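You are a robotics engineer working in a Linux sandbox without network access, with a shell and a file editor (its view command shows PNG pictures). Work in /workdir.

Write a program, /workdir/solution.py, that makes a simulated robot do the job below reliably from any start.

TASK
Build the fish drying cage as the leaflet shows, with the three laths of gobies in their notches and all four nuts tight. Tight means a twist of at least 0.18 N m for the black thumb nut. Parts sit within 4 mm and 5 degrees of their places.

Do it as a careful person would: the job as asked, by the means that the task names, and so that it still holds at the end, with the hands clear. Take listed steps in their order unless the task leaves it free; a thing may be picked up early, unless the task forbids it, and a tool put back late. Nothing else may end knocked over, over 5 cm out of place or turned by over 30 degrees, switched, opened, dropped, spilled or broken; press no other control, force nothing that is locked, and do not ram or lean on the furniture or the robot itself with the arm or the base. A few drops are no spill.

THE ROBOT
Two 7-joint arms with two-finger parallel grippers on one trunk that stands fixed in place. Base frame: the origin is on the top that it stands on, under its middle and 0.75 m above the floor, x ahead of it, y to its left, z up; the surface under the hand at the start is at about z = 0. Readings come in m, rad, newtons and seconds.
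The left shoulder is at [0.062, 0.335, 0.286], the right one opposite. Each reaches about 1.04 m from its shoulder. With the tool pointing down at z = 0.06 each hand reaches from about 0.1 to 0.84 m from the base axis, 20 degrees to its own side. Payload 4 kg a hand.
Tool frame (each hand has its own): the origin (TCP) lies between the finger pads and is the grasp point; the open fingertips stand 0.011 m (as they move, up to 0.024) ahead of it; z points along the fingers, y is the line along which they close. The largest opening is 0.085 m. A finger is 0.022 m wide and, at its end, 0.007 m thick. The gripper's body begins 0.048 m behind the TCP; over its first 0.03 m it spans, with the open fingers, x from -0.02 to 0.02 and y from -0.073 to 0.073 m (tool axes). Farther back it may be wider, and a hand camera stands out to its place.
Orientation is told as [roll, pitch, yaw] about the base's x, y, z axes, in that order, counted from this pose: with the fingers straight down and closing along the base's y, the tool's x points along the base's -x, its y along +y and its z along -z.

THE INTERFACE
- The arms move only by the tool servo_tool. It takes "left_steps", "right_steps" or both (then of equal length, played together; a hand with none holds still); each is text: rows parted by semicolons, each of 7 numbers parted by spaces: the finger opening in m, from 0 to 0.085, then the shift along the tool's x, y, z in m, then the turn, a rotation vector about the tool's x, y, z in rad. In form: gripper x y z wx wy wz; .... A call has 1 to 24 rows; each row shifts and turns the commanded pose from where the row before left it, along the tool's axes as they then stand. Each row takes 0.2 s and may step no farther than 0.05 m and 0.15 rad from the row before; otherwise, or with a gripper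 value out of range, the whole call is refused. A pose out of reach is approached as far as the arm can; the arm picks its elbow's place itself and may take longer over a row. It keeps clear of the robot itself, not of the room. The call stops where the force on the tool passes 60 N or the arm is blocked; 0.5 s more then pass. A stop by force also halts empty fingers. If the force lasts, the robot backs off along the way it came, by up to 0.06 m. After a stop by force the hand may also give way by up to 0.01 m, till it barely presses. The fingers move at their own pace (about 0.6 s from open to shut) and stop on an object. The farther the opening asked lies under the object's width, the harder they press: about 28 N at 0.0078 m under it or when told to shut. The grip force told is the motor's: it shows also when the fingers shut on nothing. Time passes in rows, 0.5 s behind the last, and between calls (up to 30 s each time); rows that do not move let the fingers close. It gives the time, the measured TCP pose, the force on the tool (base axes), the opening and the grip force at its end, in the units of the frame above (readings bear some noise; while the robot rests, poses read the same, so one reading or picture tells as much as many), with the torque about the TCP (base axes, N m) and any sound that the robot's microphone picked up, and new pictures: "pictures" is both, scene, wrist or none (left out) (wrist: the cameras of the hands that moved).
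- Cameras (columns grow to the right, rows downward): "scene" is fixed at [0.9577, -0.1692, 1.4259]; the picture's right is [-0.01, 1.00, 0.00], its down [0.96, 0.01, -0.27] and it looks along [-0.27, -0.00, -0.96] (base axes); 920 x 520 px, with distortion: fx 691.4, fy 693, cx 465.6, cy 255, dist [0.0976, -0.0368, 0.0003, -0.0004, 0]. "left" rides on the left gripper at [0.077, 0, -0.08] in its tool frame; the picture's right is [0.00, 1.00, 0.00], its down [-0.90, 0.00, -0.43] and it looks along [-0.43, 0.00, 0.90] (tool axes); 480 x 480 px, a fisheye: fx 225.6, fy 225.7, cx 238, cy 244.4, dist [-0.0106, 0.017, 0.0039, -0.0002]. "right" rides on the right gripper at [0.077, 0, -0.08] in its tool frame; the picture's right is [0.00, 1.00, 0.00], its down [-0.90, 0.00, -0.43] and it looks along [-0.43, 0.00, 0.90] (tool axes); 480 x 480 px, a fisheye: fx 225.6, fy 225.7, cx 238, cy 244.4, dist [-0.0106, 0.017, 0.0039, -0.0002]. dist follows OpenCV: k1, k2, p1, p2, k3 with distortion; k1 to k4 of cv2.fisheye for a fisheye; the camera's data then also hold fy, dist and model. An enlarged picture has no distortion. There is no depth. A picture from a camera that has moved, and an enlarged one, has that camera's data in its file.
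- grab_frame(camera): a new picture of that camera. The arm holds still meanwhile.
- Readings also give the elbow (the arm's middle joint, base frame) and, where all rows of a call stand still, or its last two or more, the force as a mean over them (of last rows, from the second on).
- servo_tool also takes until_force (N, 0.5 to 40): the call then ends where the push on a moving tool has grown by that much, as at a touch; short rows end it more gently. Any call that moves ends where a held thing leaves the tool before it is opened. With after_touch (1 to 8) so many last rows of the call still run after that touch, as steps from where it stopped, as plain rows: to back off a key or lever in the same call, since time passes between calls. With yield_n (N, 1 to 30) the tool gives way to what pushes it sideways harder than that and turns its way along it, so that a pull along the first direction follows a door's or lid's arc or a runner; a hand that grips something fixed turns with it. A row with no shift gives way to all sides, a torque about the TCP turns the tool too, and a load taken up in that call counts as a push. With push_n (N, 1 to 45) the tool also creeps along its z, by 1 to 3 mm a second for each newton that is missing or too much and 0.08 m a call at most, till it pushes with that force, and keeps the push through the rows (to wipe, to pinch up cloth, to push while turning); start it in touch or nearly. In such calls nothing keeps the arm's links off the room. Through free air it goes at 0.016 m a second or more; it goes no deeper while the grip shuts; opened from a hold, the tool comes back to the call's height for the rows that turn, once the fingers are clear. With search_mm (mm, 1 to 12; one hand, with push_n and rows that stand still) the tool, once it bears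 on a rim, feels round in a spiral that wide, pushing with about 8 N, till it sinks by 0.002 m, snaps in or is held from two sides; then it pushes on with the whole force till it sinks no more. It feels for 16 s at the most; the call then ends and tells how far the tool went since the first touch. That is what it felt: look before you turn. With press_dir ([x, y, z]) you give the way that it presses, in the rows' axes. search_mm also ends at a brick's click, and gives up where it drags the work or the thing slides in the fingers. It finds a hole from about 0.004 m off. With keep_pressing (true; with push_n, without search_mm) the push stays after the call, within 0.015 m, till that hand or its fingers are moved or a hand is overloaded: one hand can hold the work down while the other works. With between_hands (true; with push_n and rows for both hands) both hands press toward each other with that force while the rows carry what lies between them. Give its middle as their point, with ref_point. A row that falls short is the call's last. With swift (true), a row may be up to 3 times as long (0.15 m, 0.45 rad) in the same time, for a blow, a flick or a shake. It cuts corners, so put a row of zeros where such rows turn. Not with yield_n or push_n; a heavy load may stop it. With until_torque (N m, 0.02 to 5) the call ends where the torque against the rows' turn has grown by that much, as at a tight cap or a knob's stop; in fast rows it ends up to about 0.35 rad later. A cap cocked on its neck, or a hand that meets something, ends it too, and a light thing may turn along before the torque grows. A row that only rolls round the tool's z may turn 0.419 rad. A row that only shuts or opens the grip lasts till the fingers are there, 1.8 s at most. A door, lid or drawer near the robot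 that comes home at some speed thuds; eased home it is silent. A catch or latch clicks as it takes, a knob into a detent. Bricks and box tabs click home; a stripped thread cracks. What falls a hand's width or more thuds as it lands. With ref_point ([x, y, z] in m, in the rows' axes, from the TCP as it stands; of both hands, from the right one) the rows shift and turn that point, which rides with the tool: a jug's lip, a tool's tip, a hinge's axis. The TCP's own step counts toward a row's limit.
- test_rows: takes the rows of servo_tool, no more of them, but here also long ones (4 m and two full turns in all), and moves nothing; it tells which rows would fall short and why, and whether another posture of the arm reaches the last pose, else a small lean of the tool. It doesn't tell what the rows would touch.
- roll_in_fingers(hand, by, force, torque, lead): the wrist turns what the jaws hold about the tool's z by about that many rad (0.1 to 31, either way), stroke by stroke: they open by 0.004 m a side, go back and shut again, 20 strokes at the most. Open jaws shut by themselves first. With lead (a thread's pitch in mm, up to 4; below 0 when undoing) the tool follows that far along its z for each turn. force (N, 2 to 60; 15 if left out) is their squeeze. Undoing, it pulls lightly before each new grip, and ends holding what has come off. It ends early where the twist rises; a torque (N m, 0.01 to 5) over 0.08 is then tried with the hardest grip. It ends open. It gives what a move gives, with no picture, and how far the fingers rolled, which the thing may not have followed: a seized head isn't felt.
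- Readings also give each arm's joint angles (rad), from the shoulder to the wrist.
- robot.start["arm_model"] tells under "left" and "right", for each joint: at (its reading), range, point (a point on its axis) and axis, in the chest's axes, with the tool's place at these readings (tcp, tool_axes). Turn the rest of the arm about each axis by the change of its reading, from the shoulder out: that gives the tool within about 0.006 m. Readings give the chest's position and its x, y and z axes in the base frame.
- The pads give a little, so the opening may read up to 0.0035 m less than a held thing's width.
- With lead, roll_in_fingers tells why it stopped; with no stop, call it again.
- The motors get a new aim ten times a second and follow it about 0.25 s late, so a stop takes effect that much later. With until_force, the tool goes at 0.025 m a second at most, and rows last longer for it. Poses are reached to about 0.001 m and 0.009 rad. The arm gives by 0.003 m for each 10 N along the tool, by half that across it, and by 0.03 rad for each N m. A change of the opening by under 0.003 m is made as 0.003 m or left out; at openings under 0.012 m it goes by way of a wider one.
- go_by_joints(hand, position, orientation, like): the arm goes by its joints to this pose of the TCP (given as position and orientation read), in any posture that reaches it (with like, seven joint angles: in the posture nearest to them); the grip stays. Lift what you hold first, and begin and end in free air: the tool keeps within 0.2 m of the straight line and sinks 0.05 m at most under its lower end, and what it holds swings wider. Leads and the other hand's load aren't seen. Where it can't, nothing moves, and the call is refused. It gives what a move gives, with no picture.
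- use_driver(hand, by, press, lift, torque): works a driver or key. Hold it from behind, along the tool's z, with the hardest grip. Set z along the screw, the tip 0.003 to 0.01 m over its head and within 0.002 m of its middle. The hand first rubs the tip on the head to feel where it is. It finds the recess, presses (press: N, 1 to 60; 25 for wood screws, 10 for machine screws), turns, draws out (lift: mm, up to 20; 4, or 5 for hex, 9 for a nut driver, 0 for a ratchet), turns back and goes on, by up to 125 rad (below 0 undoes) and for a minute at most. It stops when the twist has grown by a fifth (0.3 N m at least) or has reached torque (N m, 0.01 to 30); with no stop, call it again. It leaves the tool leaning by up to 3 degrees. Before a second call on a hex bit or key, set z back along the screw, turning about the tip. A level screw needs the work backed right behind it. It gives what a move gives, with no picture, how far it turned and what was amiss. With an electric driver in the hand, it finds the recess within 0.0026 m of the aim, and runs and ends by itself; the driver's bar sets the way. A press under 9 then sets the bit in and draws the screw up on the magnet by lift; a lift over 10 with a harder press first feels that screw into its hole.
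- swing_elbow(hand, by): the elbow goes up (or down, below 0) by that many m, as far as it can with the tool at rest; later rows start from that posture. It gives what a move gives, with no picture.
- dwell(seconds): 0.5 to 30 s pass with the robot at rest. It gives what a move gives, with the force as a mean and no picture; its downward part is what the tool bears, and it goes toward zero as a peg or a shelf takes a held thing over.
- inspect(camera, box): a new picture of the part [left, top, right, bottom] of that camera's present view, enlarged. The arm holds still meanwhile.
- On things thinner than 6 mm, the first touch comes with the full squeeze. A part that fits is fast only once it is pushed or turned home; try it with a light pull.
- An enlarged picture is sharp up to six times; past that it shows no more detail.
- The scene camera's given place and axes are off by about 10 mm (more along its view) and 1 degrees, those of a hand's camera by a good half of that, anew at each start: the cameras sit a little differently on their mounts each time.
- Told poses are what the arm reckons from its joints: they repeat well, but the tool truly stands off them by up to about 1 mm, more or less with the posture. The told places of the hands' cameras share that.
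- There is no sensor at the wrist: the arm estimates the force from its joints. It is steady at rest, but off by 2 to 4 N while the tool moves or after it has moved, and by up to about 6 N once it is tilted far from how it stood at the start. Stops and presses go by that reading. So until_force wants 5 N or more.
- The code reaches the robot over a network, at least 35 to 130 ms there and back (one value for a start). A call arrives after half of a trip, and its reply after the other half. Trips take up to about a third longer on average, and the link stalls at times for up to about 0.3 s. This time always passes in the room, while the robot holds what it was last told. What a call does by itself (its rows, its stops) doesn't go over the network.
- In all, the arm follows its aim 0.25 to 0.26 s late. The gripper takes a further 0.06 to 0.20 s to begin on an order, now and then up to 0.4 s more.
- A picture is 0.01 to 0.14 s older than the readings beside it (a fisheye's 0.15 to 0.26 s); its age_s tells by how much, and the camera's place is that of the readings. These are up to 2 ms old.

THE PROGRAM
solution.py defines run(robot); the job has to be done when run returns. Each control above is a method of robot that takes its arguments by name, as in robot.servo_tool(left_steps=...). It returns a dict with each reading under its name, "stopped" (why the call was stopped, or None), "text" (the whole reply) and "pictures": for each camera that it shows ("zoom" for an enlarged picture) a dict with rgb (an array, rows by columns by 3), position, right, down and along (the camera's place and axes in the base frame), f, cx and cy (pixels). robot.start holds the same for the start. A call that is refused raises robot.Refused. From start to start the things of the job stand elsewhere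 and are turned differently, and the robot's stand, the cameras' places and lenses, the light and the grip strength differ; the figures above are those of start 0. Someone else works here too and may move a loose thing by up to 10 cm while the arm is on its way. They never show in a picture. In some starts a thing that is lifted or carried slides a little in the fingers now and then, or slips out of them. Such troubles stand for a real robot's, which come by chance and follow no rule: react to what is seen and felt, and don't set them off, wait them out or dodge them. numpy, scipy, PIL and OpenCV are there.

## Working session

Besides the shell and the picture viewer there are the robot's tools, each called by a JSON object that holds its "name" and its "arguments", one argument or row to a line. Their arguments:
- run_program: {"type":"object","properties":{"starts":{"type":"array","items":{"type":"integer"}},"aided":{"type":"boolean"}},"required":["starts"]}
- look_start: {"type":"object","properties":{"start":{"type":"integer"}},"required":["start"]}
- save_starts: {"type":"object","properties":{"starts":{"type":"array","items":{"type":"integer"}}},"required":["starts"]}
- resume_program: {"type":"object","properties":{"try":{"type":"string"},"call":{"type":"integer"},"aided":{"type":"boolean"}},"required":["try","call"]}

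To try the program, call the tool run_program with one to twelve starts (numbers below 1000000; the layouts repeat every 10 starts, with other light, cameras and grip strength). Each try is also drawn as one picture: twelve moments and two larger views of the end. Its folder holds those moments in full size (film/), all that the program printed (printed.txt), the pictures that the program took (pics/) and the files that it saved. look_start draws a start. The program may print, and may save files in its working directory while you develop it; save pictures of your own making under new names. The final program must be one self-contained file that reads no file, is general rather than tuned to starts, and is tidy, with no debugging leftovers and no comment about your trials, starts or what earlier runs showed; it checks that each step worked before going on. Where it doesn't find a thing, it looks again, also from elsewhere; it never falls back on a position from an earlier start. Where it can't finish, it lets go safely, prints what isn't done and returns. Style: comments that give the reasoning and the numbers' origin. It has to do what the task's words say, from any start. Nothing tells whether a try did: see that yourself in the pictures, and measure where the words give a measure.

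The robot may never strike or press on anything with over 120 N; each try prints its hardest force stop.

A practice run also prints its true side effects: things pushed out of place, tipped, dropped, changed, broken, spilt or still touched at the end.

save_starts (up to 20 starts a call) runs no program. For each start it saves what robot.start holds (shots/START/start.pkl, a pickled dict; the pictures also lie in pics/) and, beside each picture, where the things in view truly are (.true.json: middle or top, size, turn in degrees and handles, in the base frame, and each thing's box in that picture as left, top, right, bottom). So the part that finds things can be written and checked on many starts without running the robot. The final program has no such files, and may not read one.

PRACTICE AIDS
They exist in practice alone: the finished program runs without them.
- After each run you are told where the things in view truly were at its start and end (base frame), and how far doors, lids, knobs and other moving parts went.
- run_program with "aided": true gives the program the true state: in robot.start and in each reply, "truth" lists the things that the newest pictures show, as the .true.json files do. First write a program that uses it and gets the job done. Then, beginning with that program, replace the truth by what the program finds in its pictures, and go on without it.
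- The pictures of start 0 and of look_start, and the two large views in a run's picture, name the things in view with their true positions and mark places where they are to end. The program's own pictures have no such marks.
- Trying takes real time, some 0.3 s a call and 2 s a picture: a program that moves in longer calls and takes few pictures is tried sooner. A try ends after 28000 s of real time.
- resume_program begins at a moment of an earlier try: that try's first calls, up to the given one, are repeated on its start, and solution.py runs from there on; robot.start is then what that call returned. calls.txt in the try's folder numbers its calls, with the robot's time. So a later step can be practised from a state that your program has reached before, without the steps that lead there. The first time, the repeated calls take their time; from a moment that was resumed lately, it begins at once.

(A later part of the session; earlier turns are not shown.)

```bash
cd /workdir && cat src/75_hands.py
```

```text
# ---------------------------------------------------------------- taking parts, passing them on, letting go

# The spots of a part that are worth an enlarged picture (mm, in its own frame).
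MARKS = {"post": [(0, 0, 0), (0, 0, POST_HEIGHT)], "nut": [(0, 0, NUT_HEIGHT)], "lath": [(64, 0, 8), (-64, 0, 8)],
         "short panel": [(x, 0, z) for x in (50, -50) for z in (0, PANEL_HEIGHT)],
         "long panel": [(x, 0, PANEL_HEIGHT) for x in (80, -80)], "roof": [(x, y, ROOF_THICKNESS) for x, y in CORNERS]}
TURN_STEP = np.radians(0.5)


class Handling:
    def __init__(self, robot):
        self.rig = Rig(robot)
        self.bench = Bench(self.rig)
        self.planner = Planner(self.bench)

    def observe(self, hand, part):
        """The hand camera's picture, and enlargements of the part's marks on the camera's side."""
        views = [self.rig.look(hand)]
        for mark in apply(part.place(), np.array(MARKS[part.kind]) * MM):
            if apply(inverse(hand.pose), mark)[0] > -0.03:
                views.append(self.rig.zoom(hand, mark, 24 * MM))
        return [view for view in views if view]

    def observe_twice(self, hand, part, station, height=EMPTY_CLEARANCE):
        """A thin part shows little from straight above; so the camera first looks past one of its faces."""
        aside = min((shift(*station[:2, :2] @ (-0.08, y), max(height - station[2, 3], 0)) @ station for y in (0.06, -0.06)),
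                    key=lambda pose: np.linalg.norm(pose[:2, 3] - hand.shoulder[:2]))
        views = []
        for pose in (hand.within_reach(aside), station):
            self.rig.travel(hand, pose, height)
            views += self.observe(hand, part)
        return views

    def measure_hold(self, hand, views):
        """A part can slide along the pads, and pivot between them; a thin or a short one shows only its depth."""
        hold = hand.load
        spans = (2, 0, 10, 0, 80, 0) if hold.part.kind in ("post", "roof") else (0, 0, 10, 0, 0, 0)
        for _ in range(2):  # a slide may be longer than one sweep reaches
            share = refit(views, hold.part, hold, spans, (0.3, 0.2, 1, 3, 2, 2), self.bench.bodies(), 0.02)
        return share

    def align(self, hand, body, goal, within=0.58):
        """Nudges the hand till a body that rides on it is at the goal, to within so many of the arm's steps."""
        for nudge in range(4):
            view = self.rig.look(hand)
            T = body.place()
            # The arm takes up poses in steps of 1 mm and half a degree, so only whole steps are asked for.
            spin = untwist(goal @ inverse(T))[3:] / TURN_STEP
            spin = TURN_STEP * np.round(spin) * (np.abs(spin) > within)
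            way = (goal[:3, 3] - T[:3, 3] - np.cross(spin, T[:3, 3] - hand.pose[:3, 3])) / MM
            way = MM * np.round(way) * (np.abs(way) > (within, within, 1.2))
            note("   miss", untwist(inverse(goal) @ T) * 1e3)  # DEBUG
            if np.linalg.norm(way) > 0.02:
                raise Trouble(f"the {hand.name} hand does not get where it is sent")
            if nudge == 3 or not (spin.any() or way.any()):
                return view
            self.rig.move(hand, frame(hand.aim[:3, 3] + way, turn(*spin)[:3, :3] @ hand.aim[:3, :3]), rest=2)

    def close_on(self, hand, part, grasp, goal):
        """Brings the open fingers round a part, along their own length, and shuts them. Returns what went wrong."""
        rig, opening, before = self.rig, hand.grip, goal @ shift(z=-0.035)
        goal = goal @ shift(z=-3 * MM * grasp.by_touch)
        rig.move(hand, before)
        if rig.move(hand, goal, stride=0.006, rest=2, until_force=10):
            problem = f"the fingers met something on the way to the {part.kind}"
        elif not still_there([self.align(hand, hand, goal, within=1.3)], part, self.bench.bodies()):
            problem = f"the {part.kind} has been moved"
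        else:
            if grasp.by_touch:  # a bite of 3 mm is less than the pictures can vouch for
                rig.move(hand, hand.aim @ shift(z=9 * MM), stride=0.001, until_force=6)
                note("   felt", untwist(inverse(goal) @ hand.pose) * 1e3, hand.force)  # DEBUG
            rig.set_grip(hand, 0)
            note("   opening", round(hand.opening * 1e3, 1), hand.squeeze, hand.force)  # DEBUG
            if grasp.fits(hand.opening):
                return None
            problem = f"the fingers did not close on the {part.kind}"
            rig.set_grip(hand, opening)
        rig.move(hand, before, stride=0.02)
        return problem

    def take(self, hand, part, grasp, doubt=4):
        """Books a part to the hand that has closed on it, and measures its place along the pads, known to doubt (mm)."""
        hand.load = Hold(hand, part, grasp)
        views = self.observe(hand, part)
        before = hand.load.pose  # DEBUG
        refit(views, part, hand.load, (doubt, 0, 0, 0, 0, 0), (1, 0.4, 0.1, 3, 1, 4), self.bench.bodies(), 0.03)
        note(self.rig.count(), "   held share %.2f" % agreement(views, part, self.bench.bodies())[0], untwist(before) * 1e3, "->", untwist(hand.load.pose) * 1e3)  # DEBUG
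        SHOW(self, views, [part], "held")  # DEBUG

    def pick(self, hand, part, grasp):
        rig, bench = self.rig, self.bench
        rig.park(rig.other(hand))
        hand.grip = grasp.opening
        # With the fingers leaning far, the camera hangs lower than they do.
        goal = part.pose @ grasp.pose
        views = self.observe_twice(hand, part, goal @ shift(z=-0.05), EMPTY_CLEARANCE + 0.1 * (1 + goal[2, 2]))
        before = part.pose  # DEBUG
        seen = any(lay_on(views, part, bench.bodies(), slide) > SURE - 0.1 * part.strayed for slide in (2.5, 5))
        note(rig.count(), "pick", part.kind, hand.name, "share %.2f" % agreement(views, part, bench.bodies())[0], "moved", untwist(inverse(before) @ part.pose) * 1e3, part.pose[:3, 3] * 1e3)  # DEBUG
        SHOW(self, views, [part], "pick")  # DEBUG
        # A leaning panel is taken half upright, which leaves it free on both sides in its stand.
        tilt = untwist(turn(z=-heading(part.pose)) @ part.pose)[3] if "panel" in part.kind and standing(part) else 0
        goal = part.pose @ turn(x=-tilt / 2) @ grasp.pose
        hand.grip = min(WIDE, hand.grip + 2 * abs(apply(inverse(goal), (part.pose @ grasp.pose)[:3, 3])[1]))
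        problem = self.close_on(hand, part, grasp, goal) if seen else f"the {part.kind} is not where it was"
        if problem:
            self.planner.failed.append(goal)
            part.lose()
            raise Trouble(problem)
        self.take(hand, part, grasp)
        hand.load.home = hand.aim
        # No part weighs over 4 N; a harder pull means that it is caught on something.
        up = part.place()[:3, 2] if standing(part) else np.array([0, 0, 1])
        if rig.move(hand, shift(*0.035 * up) @ hand.aim, stride=0.005, until_force=15):
            self.planner.failed.append(goal)
            self.set_down(hand)
            raise Trouble(f"the {part.kind} is caught on something")

    def drag(self, part):
        """Draws a part that no hand can get round out into the open, with the fingertips on top of it."""
        rig, way = self.rig, self.planner.way_out(part)
        note(rig.count(), "drag", way and (way[0].name, way[1][:3, 3] * 1e3, way[1][:3, 2], way[2][:3, 3] * 1e3))  # DEBUG
        if way:
            hand, start, end = way
            rig.park(rig.other(hand))
            hand.grip = 0
            rig.travel(hand, start @ shift(z=-0.05), EMPTY_CLEARANCE + 0.1 * (1 + start[2, 2]))
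            if rig.move(hand, start @ shift(z=-0.01), raised(start, -8 * MM), stride=0.003, until_force=6):
                note("   felt", untwist(inverse(start) @ hand.pose) * 1e3, hand.force)  # DEBUG
                rig.move(hand, shift(*(end - start)[:3, 3]) @ hand.aim, stride=0.004, push_n=6, press_dir=(-start[2, :3]).tolist(), until_force=20)
                note("   dragged", untwist(inverse(end) @ hand.pose) * 1e3, hand.force)  # DEBUG
                part.pose, hand.aim = shift(*(hand.pose - start)[:2, 3]) @ part.pose, hand.pose
            rig.move(hand, hand.aim @ shift(z=-0.04), stride=0.02)

    def let_go(self, hand):
        hold, hand.load = hand.load, None
        hold.part.attach(None)
        self.rig.set_grip(hand, hold.grasp.opening)

    def set_down(self, hand):
        """Puts a part back where the hand took it, or else on a free spot; a post is unlikely to meet its peg again."""
        rig, part, target = self.rig, hand.load.part, hand.load.home
        if target is None or np.linalg.norm(hand.aim[:3, 3] - target[:3, 3]) > 0.04:
            target = self.bench.free_spot(hand, part) if target is None or part.kind == "post" else target
            rig.travel(hand, hand.within_reach(raised(target, LOOKOUT + 0.03 - target[2, 3])), LOOKOUT + 0.03)
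        rig.move(hand, raised(target, -3 * MM), stride=0.005, until_force=8)
        self.let_go(hand)
        part.lose()
        rig.move(hand, hand.aim @ shift(z=-0.04), stride=0.02)

    def hand_over(self, giver, taker, grasp):
        """Passes a part to the other hand in mid-air, which is how a fallen part is turned upright."""
        rig, hold, part = self.rig, giver.load, giver.load.part
        pose = meeting(giver, hold.grasp, taker, grasp)
        goal, taker.grip = pose @ grasp.pose, grasp.opening
        rig.park(taker)
        rig.travel(giver, self.waiting(giver, giver.aim), MEETING[2] - 0.05, rest=0)
        try:
            rig.take_posture(giver, shift(y=giver.side * APART) @ pose @ hold.grasp.pose)
            rig.take_posture(taker, shift(y=taker.side * APART) @ goal)
            rig.move(taker, goal @ shift(z=-0.1), rest=2)
            rig.move(giver, pose @ hold.grasp.pose, stride=0.03, rest=2)
            views = self.observe(taker, part)
            share = refit(views + self.observe(giver, part), part, hold, (6, 0, 10, 0, 200, 0), (1, 0.5, 1, 10, 20, 10), self.bench.bodies(), 0.03)
            note(rig.count(), "meeting share %.2f" % share, untwist(hold.pose) * 1e3)  # DEBUG
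            SHOW(self, views, [part], "meet")  # DEBUG
            # The two arms reckon a little differently, so the last word is the taker's.
            rig.move(taker, part.place() @ grasp.pose @ shift(z=-0.045), rest=2)
            views += self.observe(taker, part)
            share = refit(views, part, hold, (3, 3, 3, 0, 0, 0), (2, 2, 2, 15, 15, 15), self.bench.bodies(), 0.03)
            note(rig.count(), "   taker share %.2f" % share, untwist(hold.pose) * 1e3)  # DEBUG
            SHOW(self, views[::-1], [part], "take")  # DEBUG
            problem = self.close_on(taker, part, grasp, part.place() @ grasp.pose) if share > 0.45 else f"the {part.kind} has turned in the fingers"
            if problem:
                raise Trouble(problem)
            giver.load = None
            self.take(taker, part, grasp)
            rig.set_grip(giver, hold.grasp.opening)
        finally:
            self.separate()

    def waiting(self, hand, tool):
        """A pose high up on the hand's own side, with the tool turned as given; a part needs room to swing."""
        return hand.within_reach(frame(MEETING + (0, hand.side * (0.28 if hand.load else 0.5), 0), tool[:3, :3]))

    def separate(self):
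        """The empty hand draws back first; then both go to their own sides and turn their fingers down."""
        hands = sorted(self.rig.hands, key=lambda hand: bool(hand.load))
        for hand in hands:
            back = hand.aim @ shift(z=0 if hand.load else -0.06)
            self.rig.move(hand, back, frame((back[0, 3], hand.side * max(hand.side * back[1, 3], APART), back[2, 3]), back[:3, :3]), stride=0.03)
        for hand in hands:
            self.rig.take_posture(hand, self.waiting(hand, looking_down(0, 0, 0, PI)))
```

```bash
cd /workdir && cat src/80_job.py; cat build.sh; cat dev/hook.py
```

```text
# ---------------------------------------------------------------- the job

TIGHT = 0.3  # N m; the task asks for 0.18, and the wrist's twist is only an estimate
# How far a seated part may be measured off (mm and mrad). The task allows 4 mm and 87 mrad; a part that
# rests on a rim is at least 4.5 mm high or 60 mrad aslant.
LEEWAY = np.array([3.5, 3.5, 3.8, 35, 35, 150]) * MM
SQUARE = np.radians(2.5)  # a post that is turned by more is put straight; that is half of what the task allows
PATIENCE = 6  # setbacks in a row before giving up


class Job(Handling):
    def __init__(self, robot):
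        super().__init__(robot)
        self.steps = leaflet()

    def seats(self, kind=None):
        return [seat for step in self.steps for seat in step if kind in (None, seat.kind)]

    def cage(self):
        return [self.bench.base] + [seat.plan.part for seat in self.seats() if seat.plan]

    # ---- fitting

    def seat_pose(self, plan):
        """Where the part has to go, as the two posts or panels that take it really stand within their play."""
        seat, nominal = plan.seat, self.bench.base.pose @ plan.seat.nominal
        if seat.kind in ("post", "roof", "nut"):
            return nominal @ plan.variant
        mouths = []
        for support in sorted(self.seats("long panel" if seat.kind == "lath" else "post"),
                              key=lambda other: np.linalg.norm(other.nominal[:2, 3] - seat.nominal[:2, 3]))[:2]:
            along = apply(inverse(seat.nominal), support.nominal[:3, 3])[0]
            # A groove's middle is 9 mm from its post's axis.
            along -= 0 if seat.kind == "lath" else np.sign(along) * 9 * MM
            found = inverse(nominal) @ support.plan.part.place() @ inverse(support.nominal @ support.plan.variant) @ seat.nominal
            mouths.append((along, *(apply(found, (along, 0, seat.entry))[:2] - (along, 0))))
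        (a, xa, ya), (b, xb, yb) = mouths
        return nominal @ shift((xa + xb) / 2, (ya + yb) / 2) @ turn(z=(ya - yb) / (a - b)) @ plan.variant

    def measure_base(self, views, lift=0.0):
        """The base is loose, and each arm reckons its place a little differently."""
        before = self.bench.base.pose
        if sum(map(len, contours(views, self.cage(), self.bench.bodies()))) < 150:  # the roof in a hand hides it
            return
        if self.bench.locate_cage(views, self.cage(), 3, lift) < 0.5:
            self.bench.base.pose = before
            raise Trouble("the base is not where it was")

    def height_left(self, plan):
        return plan.part.place()[2, 3] - self.seat_pose(plan)[2, 3]

    def study(self, plan, part):
        """The empty hand measures the base over a seat, with the arm much as it stands to fill it."""
        hand, over = plan.hand, self.planner.seated(plan) @ plan.grasp.pose
        self.rig.park(self.rig.other(hand))
        over[2, 3] = max(over[2, 3] + 0.06, EMPTY_CLEARANCE)
        views = self.observe_twice(hand, part, hand.within_reach(over))
        self.measure_base(views, lift=0.3)
        return views

    def lower(self, plan, height, **options):
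        """Straight down till the part is this high over its seat. Returns whether it touched something first."""
        return self.rig.move(plan.hand, raised(plan.hand.aim, height - self.height_left(plan)), **options)

    def on_thread(self, plan):
        """A nut sinks 1 to 2 mm if it stands on its rod's tip, and 7 to 9 mm if it slips over it."""
        self.measure_hold(plan.hand, self.observe(plan.hand, plan.part))
        note("   sunk", (self.height_left(plan) - plan.seat.entry) * 1e3)  # DEBUG
        return self.height_left(plan) < plan.seat.entry - 5 * MM

    def insert(self, plan):
        """Goes down into the seat. Returns whether the part got there, or as near as a slide in the fingers explains."""
        entry = plan.seat.entry
        # 6 N is the gentlest stop that the arm's force estimate allows.
        touched = self.lower(plan, entry - 8 * MM, stride=0.002, rest=2, until_force=6)
        note(self.rig.count(), "   peck", touched, untwist(inverse(raised(self.seat_pose(plan), entry)) @ plan.part.place()) * 1e3, plan.hand.force)  # DEBUG
        if plan.part.kind == "nut":
            if self.on_thread(plan):
                return True
            self.rig.feel(plan.hand)
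            return self.on_thread(plan)
        # The arm strays by a millimetre on a long way down, which would twist the posts; so it goes in stages.
        for height in np.arange(entry - 40 * MM, 15 * MM, -40 * MM):
            touched = touched or self.lower(plan, height, rest=2, until_force=10)
            if not touched:
                self.align(plan.hand, plan.part, raised(self.seat_pose(plan), self.height_left(plan)), within=0.9)
        touched = touched or self.lower(plan, -2.5 * MM, stride=0.003, until_force=6)
        note("   home", touched, untwist(inverse(self.seat_pose(plan)) @ plan.part.place()) * 1e3, plan.hand.force)  # DEBUG
        return self.height_left(plan) < min(25 * MM, entry / 2)

    def level(self, plan, over):
        """A lath that caught at one end has pivoted, unseen from edge on; set down beside its notches, it turns back."""
        aside = frame(over[:3, 3] + 12 * MM * over[:3, 1], over[:3, :3])
        self.rig.move(plan.hand, aside)
        self.lower(plan, plan.seat.entry - 14 * MM, stride=0.002, until_force=12)
        note("   levelled at", self.height_left(plan) * 1e3)  # DEBUG
        self.rig.move(plan.hand, aside, over, rest=2)

    def carry_over(self, hand, pose, height):
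        """Brings the part in a hand over a pose, at least this high and clear of the cage."""
        target, safe = hand.load.tool_for(pose), self.bench.clearance(hand.load.part) - pose[2, 3]
        self.rig.travel(hand, hand.within_reach(raised(target, max(height, safe))), target[2, 3] + safe)

    def take_afresh(self, plan):
        """How a panel has shifted in the fingers can't be seen from edge on. So it is stood across the base's
        tray, which levels it, and the loosened fingers slide down to their first hold."""
        rig, hand, panel, grasp = self.rig, plan.hand, plan.part, plan.grasp
        aslant = 0.44 * (panel.kind == "long panel")  # that keeps its ends 12 mm from the short panels
        spot = self.bench.base.pose @ frame((0, 0, TRAY[2] * MM), (plan.seat.nominal @ plan.variant @ turn(z=aslant))[:3, :3])
        self.carry_over(hand, spot, 0)
        if rig.move(hand, hand.load.tool_for(raised(spot, 0.035)), stride=0.005, until_force=10):
            raise Trouble(f"the {panel.kind} met something over the tray")
        rig.move(hand, hand.load.tool_for(raised(spot, -0.012)), stride=0.002, until_force=10)
        note(rig.count(), "   stood at", (panel.place()[2, 3] - spot[2, 3]) * 1e3)  # DEBUG
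        home, hand.load = hand.load.home, None
        panel.parent, panel.pose = None, spot
        rig.set_grip(hand, 13 * MM)  # any narrower opening is reached by way of a wider one
        rig.move(hand, spot @ grasp.pose, stride=0.005, rest=2)
        rig.set_grip(hand, 0)
        self.take(hand, panel, grasp, doubt=12)
        hand.load.home = home

    def hover(self, plan, gap):
        """Brings the part this high over its seat. Returns the pictures taken on the way, or None if it met something."""
        hand, part = plan.hand, plan.part
        # The first look is from high enough to see the seat past the part; the second from just over it.
        self.carry_over(hand, self.seat_pose(plan), plan.seat.entry + 45 * MM)
        views = self.observe(hand, part)
        SHOW(self, views, self.bench.parts, "far")  # DEBUG
        share = self.measure_hold(hand, views)
        note(self.rig.count(), "far share %.2f" % share, untwist(hand.load.pose) * 1e3, hand.force)  # DEBUG
        self.measure_base(views)
        if self.rig.move(hand, hand.load.tool_for(raised(self.seat_pose(plan), gap)), stride=0.01, rest=2, until_force=10):
            return None
        views += self.observe(hand, part)
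        SHOW(self, views[-1:], self.bench.parts, "hover")  # DEBUG
        return views

    def put(self, plan):
        rig, hand, part, seat = self.rig, plan.hand, plan.part, plan.seat
        rig.park(rig.other(hand))
        gap = seat.entry + (15 if plan.grasp.width < 10 * MM else 9) * MM  # a thin part's depth in the fingers is less well seen
        views = self.hover(plan, gap)
        # A lath that has shifted along the pads is best hung in its rack again and taken anew.
        for x, y in itertools.islice(seat.offsets, 3 if part.kind == "lath" else len(SEARCH)):
            if views:
                self.measure_base(views)
                self.align(hand, part, shift(x * MM, y * MM, gap) @ self.seat_pose(plan))
                over = hand.aim
                if self.insert(plan):
                    break
                rig.move(hand, over, stride=0.02, rest=2)
            if "panel" in part.kind:
                self.take_afresh(plan)
                views = self.hover(plan, gap)
            elif views:
                if part.kind == "lath":
                    self.level(plan, over)
                views = self.observe(hand, part)
                self.measure_hold(hand, views)
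            else:
                raise Trouble(f"the {part.kind} met something on its way down")
        else:
            self.set_down(hand)
            raise Trouble(f"the {part.kind} does not go in")
        hand.load, seat.plan = None, plan
        part.parent, part.pose = self.bench.base, inverse(self.bench.base.pose) @ self.seat_pose(plan)
        if part.kind == "nut":
            self.screw(plan)
        rig.set_grip(hand, plan.grasp.opening)
        rig.move(hand, raised(hand.aim, 0.05), stride=0.03)

    def screw(self, plan):
        """The M6 rods' pitch is 1 mm, and a nut has some 6 turns to go; one call makes two to three."""
        for _ in range(5):
            reply = self.rig.call("roll_in_fingers", hand=plan.hand.name, by=31, torque=TIGHT, lead=1.0)
            note("   roll", plan.hand.pose[:3, 3] * 1e3, plan.hand.force)  # DEBUG
            plan.hand.aim = plan.hand.pose
            if reply["stopped"]:
                break
        plan.tight = "torque asked for" in (reply["stopped"] or "")

    # ---- checking

    def inspect(self, seat):
        """Measures a part in the cage from two places and returns how far it is off (in the seat's axes).

        A part that does not sit is booked as loose again, so that it will be taken and put in anew.
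        """
        bench, plan = self.bench, seat.plan
        part, seated = plan.part, seat.nominal @ plan.variant
        views = self.study(plan, part)
        spans = {"post": (2.5, 2.5, 8, 0, 0, 120), "nut": (1.5, 1.5, 14, 0, 0, 0), "roof": (1.5, 1.5, 9, 80, 60, 0),
                 "lath": (2.5, 2.5, 9, 0, 80, 30)}.get(part.kind, (1.5, 1.5, 9, 0, 0, 0))
        freedom = np.array({"post": (1, 1, 0.7, 3, 3, 50), "nut": (1, 1, 3, 1, 1, 0)}.get(part.kind, (1.5, 1.5, 1, 8, 8, 15)))
        share = refit(views, part, part, spans, freedom, bench.bodies(), 0.04)
        off = untwist(inverse(seated) @ part.pose)
        note(self.rig.count(), "   placed", part.kind, "share %.2f" % share, off * 1e3)  # DEBUG
        SHOW(self, views, bench.parts, "placed")  # DEBUG
        if share < SURE - 0.1:
            seat.plan = None
            part.lose()
            raise Trouble(f"the {part.kind} is not in its place")
        if (np.abs(off) < LEEWAY).all():
            # Its height is now known better than it is seen, and will tell the base's in later pictures.
            part.pose = seated @ twist(off * (1, 1, 0, 1, 1, 1))
            fit(views, [part], {part: freedom * (1, 1, 0, 1, 1, 1)}, bench.bodies(), (0.7, 0.5, 0.3))
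        elif part.kind == "nut":
            plan.tight = False  # it has caught the thread and must not be pulled
        else:
            seat.plan, part.strayed = None, True
            part.attach(None)
            raise Trouble(f"the {part.kind} does not sit")
        plan.seen = True
        return off

    def regrip(self, plan, grasp):
        """Shuts the fingers on a part in the cage."""
        hand, part = plan.hand, plan.part
        hand.grip = grasp.opening
        self.rig.travel(hand, raised(part.place() @ grasp.pose, 0.05))
        self.measure_base(self.observe(hand, part))
        problem = self.close_on(hand, part, grasp, part.place() @ grasp.pose)
        if problem:
            raise Trouble(problem)

    def release(self, hand, grasp):
        self.rig.set_grip(hand, grasp.opening)
        self.rig.move(hand, raised(hand.aim, 0.05), stride=0.03)

    def square(self, seat):
        """A panel that brushes a groove's wall turns the post; it is taken by two corners and turned back."""
        plan, hand, post = seat.plan, seat.plan.hand, seat.plan.part
        yaw = self.inspect(seat)[5]
        plan.tries += 1
        plan.final = abs(yaw) < SQUARE or plan.tries > 3 and abs(yaw) < 2 * SQUARE
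        if plan.final:
            return
        # The corners beside the grooves are 33.6 mm apart; 5 mm outward, the pads clear the panels.
        grasps = [Grasp(shift(-3.5 * MM, -3.5 * MM, (POST_HEIGHT - 12) * MM) @ turn(z=a) @ DOWN, 33.6) for a in (PI / 4, -3 * PI / 4)]
        grasp = min(grasps, key=lambda grasp: strain(hand, post.place() @ grasp.pose))
        self.regrip(plan, grasp)
        axis = shift(*post.place()[:3, 3])
        self.rig.move(hand, axis @ turn(z=-yaw) @ inverse(axis) @ hand.aim, rest=2)
        post.pose = post.pose @ turn(z=-yaw)
        self.release(hand, grasp)

    def tighten(self, seat):
        """Once all four nuts are on, each is tried again: the later ones may have drawn the roof down."""
        plan = seat.plan
        plan.tries += 1
        self.rig.park(self.rig.other(plan.hand))
        self.regrip(plan, plan.grasp)
        self.screw(plan)
        self.release(plan.hand, plan.grasp)
        self.inspect(seat)
        plan.final = plan.tight
        if not plan.tight:
            raise Trouble("a nut does not come tight")

    # ---- the order of work

    def fill(self, seats):
        """Brings a part to one of these seats."""
        kind = seats[0].kind
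        loose = [part for part in self.bench.of_kind(kind) if part not in self.cage()]
        legs, plan = self.planner.choose(loose, seats)
        if plan is None:
            for part in loose:
                if part.parent is None:
                    part.lose()
                    self.drag(part)
            raise Trouble(f"no hand can bring a {kind} to its place" if loose else f"a {kind} is not to be seen")
        note("plan", [(hand.name, untwist(grasp.pose) * (1e3, 1e3, 1e3, 57.3, 57.3, 57.3), grasp.width * 1e3) for hand, grasp in legs] if legs[1:] else "")  # DEBUG
        if not legs[0][0].load:
            if kind == "roof":  # once in the hand, it hides the cage
                self.study(plan, Body(kind, self.planner.seated(plan)))
            self.pick(legs[0][0], plan.part, legs[0][1])
        for (giver, _), (taker, grasp) in zip(legs, legs[1:]):
            self.hand_over(giver, taker, grasp)
        self.put(plan)

    def next_task(self):
        """What is to be done next, as a method and its arguments; None when the cage is finished."""
        if not self.bench.base:
            return (self.bench.survey,)
        for seat in self.seats():
            if seat.plan and not seat.plan.seen:
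                return self.inspect, seat
        for seats in self.steps:
            empty = [seat for seat in seats if not seat.plan]
            if empty and seats[0].kind == "roof":  # the last moment at which the posts can be got at
                for seat in self.seats("post"):
                    if not seat.plan.final:
                        return self.square, seat
            if empty:
                return self.fill, empty
        unsure = [seat for seat in self.seats("nut") if not seat.plan.final]
        return (self.tighten, min(unsure, key=lambda seat: seat.plan.tries)) if unsure else None

    def rise(self):
        """Lifts both hands; an arm that has wound itself into an odd posture takes the usual one again."""
        for hand in self.rig.hands:
            try:
                self.rig.move(hand, hand.within_reach(raised(hand.aim, max(LOOKOUT + 0.07 * bool(hand.load) - hand.aim[2, 3], 0))))
            except Trouble:
                if hand.pose[2, 3] < LOOKOUT - 0.05:
                    raise
            usual = hand.posture_for(hand.aim, any_roll=True)
            if usual is None or np.abs(usual - hand.joints)[:6].max() > 1.5:
                self.rig.take_posture(hand, self.waiting(hand, looking_down(0, 0, 0, PI)))

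    def recover(self, setbacks):
        """After a setback nothing is taken for granted: lost parts are sought, and the cage is checked."""
        self.rise()
        for hand in self.rig.hands:
            if hand.load and setbacks % 3 == 0:  # a new grasp may do better
                self.set_down(hand)
        if not self.bench.base:
            return
        SNAP(self, (self.recover,))  # DEBUG
        self.bench.search(everywhere=setbacks in (2, 4))
        views = self.bench.find_cage(self.cage())
        for seat in self.seats("lath"):  # they lie loose in their notches
            if seat.plan and not still_there(views, seat.plan.part, self.bench.bodies()):
                seat.plan.part.lose()
                seat.plan = None

    def build(self):
        setbacks = 0
        for _ in range(120):  # 16 parts and their checks make about 45 tasks
            try:
                if setbacks:
                    self.recover(setbacks)
                task = self.next_task()
                if task is None:
                    return
                SNAP(self, task)  # DEBUG
                task[0](*task[1:])
                setbacks = 0
            except Trouble as trouble:
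                print("Setback:", trouble)
                note("SETBACK", self.rig.count(), trouble)  # DEBUG
                setbacks += 1
                if setbacks > PATIENCE:
                    return

    def finish(self):
        """Lets go of whatever is still held, clears the hands and tells what is left undone."""
        try:
            self.rise()
            for hand in self.rig.hands:
                if hand.load:
                    self.set_down(hand)
                self.rig.park(hand)
        except Trouble as trouble:
            print("Setback:", trouble)
        undone = [f"a {seat.kind} is missing" for seat in self.seats() if not (seat.plan and seat.plan.seen)]
        undone += ["a nut is not known to be tight" for seat in self.seats("nut") if seat.plan and not seat.plan.final]
        print("Not done: " + "; ".join(undone) if undone else "The cage is built and all four nuts are tight.")


def run(robot):
    job = Job(robot)
    job.build()
    job.finish()
def SHOW(*a): pass  # DEBUG
def SNAP(*a): pass  # DEBUG
#!/bin/bash
# usage: build.sh [dev/experiment.py]   (no argument: the clean program)
cd /workdir
cat src/*.py > dev/sol.py
if [ -n "$1" ]; then cat src/*.py dev/hook.py "$@" > solution.py; else cat src/*.py | grep -v '# DEBUG$' > solution.py; fi
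python3 -c "import ast;ast.parse(open('/workdir/solution.py').read())" && wc -l solution.py


# ======================= development hook (not part of the final program)
import pickle as _pickle, time as _time, traceback as _tb
class _Logged:
    def __init__(s, robot):
        s._r = robot; s.start = robot.start; s.Refused = robot.Refused; s.log = [("start", {}, s._strip(robot.start))]; s.t0=_time.time(); s.spent={}; s.first=s.log[0][2]; s.offset=0; s.t=0
    def _strip(s, r):
        r = dict(r)
        if r.get("pictures"):
            r["pictures"] = {c: dict(p, rgb=cv2.imencode(".png", np.asarray(p["rgb"]))[1]) for c, p in r["pictures"].items()}
        return r
    def __getattr__(s, name):
        f = getattr(s._r, name)
        def g(**k):
            t=_time.time()
            try: r = f(**k)
            except s.Refused as e:
                s.log.append((name, k, {"refused": str(e)})); print("REFUSED", name, e); raise
            s.spent[name]=s.spent.get(name,0)+_time.time()-t
            s.log.append((name, k, s._strip(r))); s.t=r.get('t',s.t)
            if r.get("stopped") or name in ("roll_in_fingers",) or "search_mm" in k or "sound" in r["text"].lower():
                note("   call", len(s.log)-1, name, "STOP", str(r.get("stopped")).replace("the force on the tool changed by as much as was asked; the commanded pose now lies on the row's line, as far along as the tool got","touch"), "|", " / ".join(l for l in r["text"].split("\n") if not l.startswith(("left_","right_","chest","left joints","right joints","stopped in")))[:400])
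            return r
        return g
def _wrap(fn):
    def run(robot):
        L = _Logged(robot)
        try: fn(L)
        except Exception: note(_tb.format_exc()); print(_tb.format_exc().strip().split('\n')[-1][:200])
        finally:
            import os; note("cwd", os.getcwd())
            _pickle.dump(L.log, open("log.pkl", "wb")); open("notes.txt", "w").write("\n".join(NOTES)+"\n")
            print("real s", round(_time.time()-L.t0), "cpu", round(_time.process_time()), {k:round(v) for k,v in L.spent.items()}, "calls", len(L.log))
    return run
def _draw(view, bodies, blockers, up=1.25):
    im = cv2.resize(view.rgb.astype(np.uint8), None, fx=up, fy=up, interpolation=cv2.INTER_CUBIC)
    for c in contours([view], bodies, blockers):
        off, st = c.nearest_edges(0.3e-3); ok = (np.abs(off) < np.maximum(1, 0.5e-3 * c.scale)) & (st > FAINT)
        for u, cr, o in zip(c.pixels, c.crease, ok):
            cv2.circle(im, tuple(int(a) for a in np.round(((u + .5) * up - .5) * 16)), 13, ((0, 255, 0) if not cr else (0, 200, 255)) if o else (255, 0, 0), -1, cv2.LINE_AA, 4)
    return im
def SHOW(job, views, bodies, label):
    im = np.hstack([_draw(v, bodies, getattr(job, "bench", job).bodies()) for v in views[:6]])
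    cv2.imwrite("v%04d_%s.jpg" % (int(job.rig.count()[1:]), label), im[..., ::-1], [cv2.IMWRITE_JPEG_QUALITY, 88])
def SNAP(job, task=None):
    if not job.bench.base: return
    parts = job.bench.kit; L = job.rig.robot; H = job.rig.hands
    def pl(p): return (H.index(p.hand), parts.index(p.part), top_grasps(p.part.kind).index(p.grasp), p.variant, (p.seen, p.tight, p.final, p.tries))
    st = dict(start=L.first, bench={k: v for k, v in job.bench.__dict__.items() if isinstance(v, (float, np.ndarray))}, hands=[(h.camera.pose, h.aim, h.grip) for h in H],
              parts=[(p.kind, p.place(), p.lost, p.strayed) for p in parts], holders=[(h.pose, h.shape.boxes) for h in job.bench.holders],
              loads=[h.load and (parts.index(h.load.part), all_grasps(h.load.part.kind).index(h.load.grasp), h.load.pose, h.load.home) for h in H],
              seats=[[pl(s.plan) if s.plan else None for s in step] for step in job.steps])
    n = len(L.log) - 1 + L.offset
    _pickle.dump(st, open("state%04d.pkl" % n, "wb")); note("== state", n, "t", job.rig.robot.t, task[0].__name__ if task else "")
def _load(job, st):
    H = job.rig.hands
    for h, (c, a, g) in zip(H, st["hands"]): h.camera.pose, h.aim, h.grip = c, a, g
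    b = job.bench; b.__dict__.update(st["bench"]); b.kit = [Part(v[0], v[1]) for v in st["parts"]]; b.holders = []
    for p, v in zip(b.kit, st["parts"]):
        if v[2:]: p.lost, p.strayed = v[2:]
    b.base = b.of_kind("base")[0]
    for T, boxes in st["holders"]:
        sh = Shape(); sh.boxes = list(boxes / MM); b.holders.append(Body("holder", T, shape=sh.finish()))
    for h, v in zip(H, st.get("loads", ())):
        if v:
            p = b.kit[v[0]]; h.load = Hold(h, p, all_grasps(p.kind)[v[1]]); h.load.pose, h.load.home = v[2:]
    for step, S in zip(job.steps, st["seats"]):
        for s, v in zip(step, S):
            if v:
                p = b.kit[v[1]]
                if isinstance(v[2], dict): g = min(top_grasps(p.kind), key=lambda g: np.abs(g.pose - v[2]["pose"]).sum()); flags = (True, False, False, 0)
                else: g, flags = top_grasps(p.kind)[v[2]], v[4]
                s.plan = q = Plan(H[v[0]], p, g, s, v[3]); p.attach(b.base); q.seen, q.tight, q.final, q.tries = flags
def _start():
    import os, re
    return int(re.search(r"start(\d+)", os.getcwd()).group(1))
def _drop(job, hand, poses, row):
    """Follows the poses and lets go in mid-move at the given row, as a slip would."""
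    rig, hold = job.rig, hand.load
    row = min(row, len(poses) - 1); poses = (poses + poses[-1:] * 2)[:row + 2]
    text = hand.steps(poses[:row]); hand.grip = hold.grasp.opening + 0.01; text += "; " + hand.steps(poses[row:])
    r = rig.call("servo_tool", **{hand.name + "_steps": text})
    if r["stopped"]: hand.aim = hand.pose
    hand.load = None; hold.part.lose(); rig.call("dwell", seconds=1.5)
    note("DROP", rig.count(), hold.part.kind, "row", row, "at", hold.part.pose[:3, 3] * 1e3)
def _resume(robot, run, n):
    st = _pickle.load(open("/workdir/runs/%s/state%04d.pkl" % (run, n), "rb"))
    robot.first = st["start"]; robot.offset = n
    robot.start = dict(st["start"], pictures={c: dict(p, rgb=cv2.imdecode(p["rgb"], 1)) for c, p in st["start"]["pictures"].items()})
    job = Job(robot); job.rig.call("dwell", seconds=0.5); _load(job, st)
    return job
```

```bash
cd /workdir && cat src/*.py dev/hook.py > dev/sol.py; cat dev/t20.py; cat dev/lab.py; cat dev/exp_res.py; cat dev/exp_slip.py; cat dev/exp_job.py; ls runs | tail -40
```

```text
# the other hand's model boxes drawn over a hand camera's picture
from lab import *
import itertools
S=module("/workdir/dev/sol.py")
ims=[]
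for run,st,a,b in [x.split(':') for x in sys.argv[1].split(',')]:
    job,V=job_at(S,run,int(st),int(a),int(b))
    for i,v in V.items():
        if v.fisheye is None: continue
        other=job.rig.other(v.camera.parent); T=other.place(v); up=2
        im=cv2.resize(v.rgb.astype(np.uint8),None,fx=up,fy=up,interpolation=cv2.INTER_CUBIC)
        for lo,hi in S.gripper_shape(other.opening,True).boxes[-3:]:
            C=np.array(list(itertools.product(*zip(lo,hi))))
            for p,q in itertools.combinations(C,2):
                if (p!=q).sum()==1:
                    u=v.project(S.apply(T,np.linspace(p,q,30))); cv2.polylines(im,[((u+.5)*up).astype(np.int32)],False,(255,0,255),1)
        ims.append(im)
sheet(ims[:4],'/tmp/a.png',2)
"""dev: load the current sources, a state and the views of a run"""
import sys; sys.path.insert(0,'/workdir/dev')
from replay import *
import importlib.util, os
def module(path="/workdir/solution.py"):
    spec=importlib.util.spec_from_file_location("S",path); S=importlib.util.module_from_spec(spec); spec.loader.exec_module(S)
    S.SHOW=lambda *a:None; S.SNAP=lambda *a:None
    return S
def job_at(S,run,n,first=None,last=None):
    """the job as of state n, and the views of calls first..last"""
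    rp=Replay(run); job=S.Job(rp); S._load(job,pickle.load(open(f'/workdir/runs/{run}/state{n:04d}.pkl','rb')))
    V={}; rig=job.rig
    if first:
        rp.i=first-3
        for name,k,r in rp.log[first-2:last+1]:
            if "refused" in r: rp.i+=1; continue
            r=rig.call(name,**k)
            if name in("grab_frame","inspect") and k["camera"]!="scene" and rp.i>=first:
                V[rp.i]=rig.view(rig.hands[k["camera"]=="right"],list(r["pictures"].values())[0])
    return job,V
def _exp(robot):
    job = _resume(robot, RUN, CALL)
    job.build(); job.finish()
run = _wrap(_exp)
def _exp(robot):
    n = _start(); rng = np.random.default_rng(n)
    job = Job(robot); rig, bench = job.rig, job.bench
    todo = {str(k): int(rng.integers(KIT[str(k)] if k != "nut" else 2)) for k in KINDS(n, rng)}; note("TODO", todo); seen = {}
    carry, insert = job.carry_over, job.insert
    def carry_over(hand, pose, height):
        part = hand.load.part
        order = seen.setdefault(part.kind, [])
        if part not in order: order.append(part)
        if todo.get(part.kind) == order.index(part):
            del todo[part.kind]
            target, safe = hand.load.tool_for(pose), bench.clearance(part) - pose[2, 3]
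            end = hand.within_reach(raised(target, max(height, safe)))
            poses = hand.poses_along([hand.within_reach(raised(T, max(target[2, 3] + safe - T[2, 3], 0))) for T in (hand.aim, end)] + [end], 0.045)[:22]
            _drop(job, hand, poses, int(rng.integers(1, len(poses))))
            raise Trouble(f"forced drop of the {part.kind}")
        carry(hand, pose, height)
    job.carry_over = carry_over
    afresh = {"short panel", "long panel"} if AFRESH else set()
    def insert2(plan):
        if plan.part.kind in afresh:
            afresh.remove(plan.part.kind); note("FORCED MISS"); return False
        return insert(plan)
    job.insert = insert2
    def screw(plan): plan.tight = True
    job.screw = screw
    nxt = job.next_task
    def next_task():
        t = nxt()
        if t and (t[0] == job.tighten or t[0] == job.fill and t[1][0].kind == "nut" and ("nut" not in todo and not any(p.strayed for p in bench.kit if p.kind == "nut" and p not in job.cage()))): return None
        return t
    job.next_task = next_task
    job.build(); SNAP(job); job.finish()
AFRESH = False
def KINDS(n, rng): return [["short panel", "lath", "nut"], ["post", "long panel", "nut"], ["long panel", "lath", "roof"], ["post", "short panel", "lath"]][n % 4]
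run = _wrap(_exp)
run=_wrap(run)
018_start82
018_start83
019_start84
019_start85
019_start86
019_start88
019_start89
019_start90
019_start91
019_start92
019_start93
019_start94
019_start95
019_start99
020_start24
020_start28
020_start31
020_start32
020_start40
020_start49
020_start52
020_start63
020_start64
020_start81
020_start90
020_start99
021_start49
022_start99
023_start100
023_start101
023_start102
023_start103
023_start104
023_start105
023_start106
023_start108
023_start109
023_start110
023_start111
023_start115
```

```bash
cd /workdir && grep -n "meeting share\|== state\|SETBACK\|DROP" runs/023_start102/notes.txt | sed -n 1,60p; grep -n "meeting share\|== state" runs/023_start101/notes.txt | head -20
```

```text
35:== state 20 t 33.5 fill
56:== state 60 t 105.6 inspect
60:== state 68 t 110.1 fill
81:== state 110 t 157.8 inspect
85:== state 118 t 162.5 fill
114:== state 166 t 217.5 inspect
118:== state 174 t 222.4 fill
140:== state 215 t 265.6 inspect
144:== state 223 t 270.1 fill
167:== state 269 t 321.4 inspect
171:== state 279 t 326.2 fill
191:== state 318 t 372.0 inspect
195:== state 328 t 376.9 fill
203:DROP #345 long panel row 8 at [439.3 -79.1 210. ]
204:SETBACK #345 forced drop of the long panel
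205:== state 347 t 401.7 recover
218:== state 398 t 504.9 fill
227:#422 meeting share 0.97 [ 0.1  0.1  0.3 -3.8 12.4 -5.7]
247:== state 459 t 601.1 inspect
251:== state 466 t 605.9 fill
271:== state 500 t 654.0 inspect
275:== state 507 t 658.8 fill
283:DROP #525 lath row 10 at [518.  173.8 306.1]
284:SETBACK #525 forced drop of the lath
285:== state 527 t 686.9 recover
295:== state 574 t 780.8 fill
299:SETBACK #586 the fingers met something on the way to the lath
300:== state 588 t 807.1 recover
310:== state 635 t 899.9 fill
314:SETBACK #644 the fingers met something on the way to the lath
315:== state 646 t 922.5 recover
325:== state 694 t 1019.8 fill
336:#726 meeting share 0.43 [ -1.1   0.2  -6.8 -10.7 115.7 -16.9]
342:SETBACK #741 the fingers did not close on the lath
343:== state 743 t 1097.2 recover
345:== state 759 t 1118.4 fill
348:#771 meeting share 0.38 [  2.7  -2.3  -2.  -33.8  91.5 -45.8]
354:SETBACK #786 the fingers did not close on the lath
355:== state 788 t 1178.9 recover
357:== state 804 t 1200.3 fill
360:#816 meeting share 0.44 [ -2.1  -1.6   1.1  -9.8 264.8 -49.9]
369:#842 meeting share 0.71 [ -5.9   0.6   7.9   7.2 154.2  -6.1]
387:== state 873 t 1309.8 inspect
391:SETBACK #880 the lath does not sit
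392:== state 882 t 1318.1 recover
394:== state 898 t 1339.0 fill
413:== state 929 t 1381.6 inspect
417:SETBACK #936 the lath does not sit
418:== state 938 t 1390.0 recover
423:SETBACK #954 the base is not to be seen
424:== state 956 t 1429.0 recover
429:SETBACK #972 the base is not to be seen
430:== state 974 t 1472.7 recover
435:SETBACK #990 the base is not to be seen
436:== state 992 t 1518.4 recover
441:SETBACK #1008 the base is not to be seen
442:== state 1010 t 1566.1 recover
447:SETBACK #1026 the base is not to be seen
448:== state 1028 t 1609.2 recover
454:SETBACK #1046 the base is not to be seen
34:== state 20 t 33.4 fill
53:== state 58 t 104.3 inspect
57:== state 66 t 109.1 fill
67:== state 88 t 135.4 recover
79:== state 136 t 228.8 fill
88:#162 meeting share 0.91 [ 1.1  0.2  1.  -4.   0.8  0.1]
108:== state 203 t 317.6 inspect
112:== state 211 t 322.3 fill
132:== state 250 t 365.6 inspect
136:== state 258 t 370.3 fill
157:== state 298 t 418.7 inspect
161:== state 306 t 423.3 fill
180:== state 343 t 467.2 inspect
184:== state 353 t 472.1 fill
205:== state 394 t 519.2 inspect
209:== state 404 t 524.1 fill
228:== state 437 t 569.9 inspect
232:== state 444 t 574.6 fill
242:== state 463 t 597.1 recover
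253:== state 514 t 701.5 fill
```

```bash
cd /workdir/dev && python3 t20.py 023_start102:398:414:426,023_start101:136:154:166 2>&1 | tail -5; ls -la /tmp/a.png
```

```text
-rw-r--r-- 1 agent agent 4155873 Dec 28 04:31 /tmp/a.png
```

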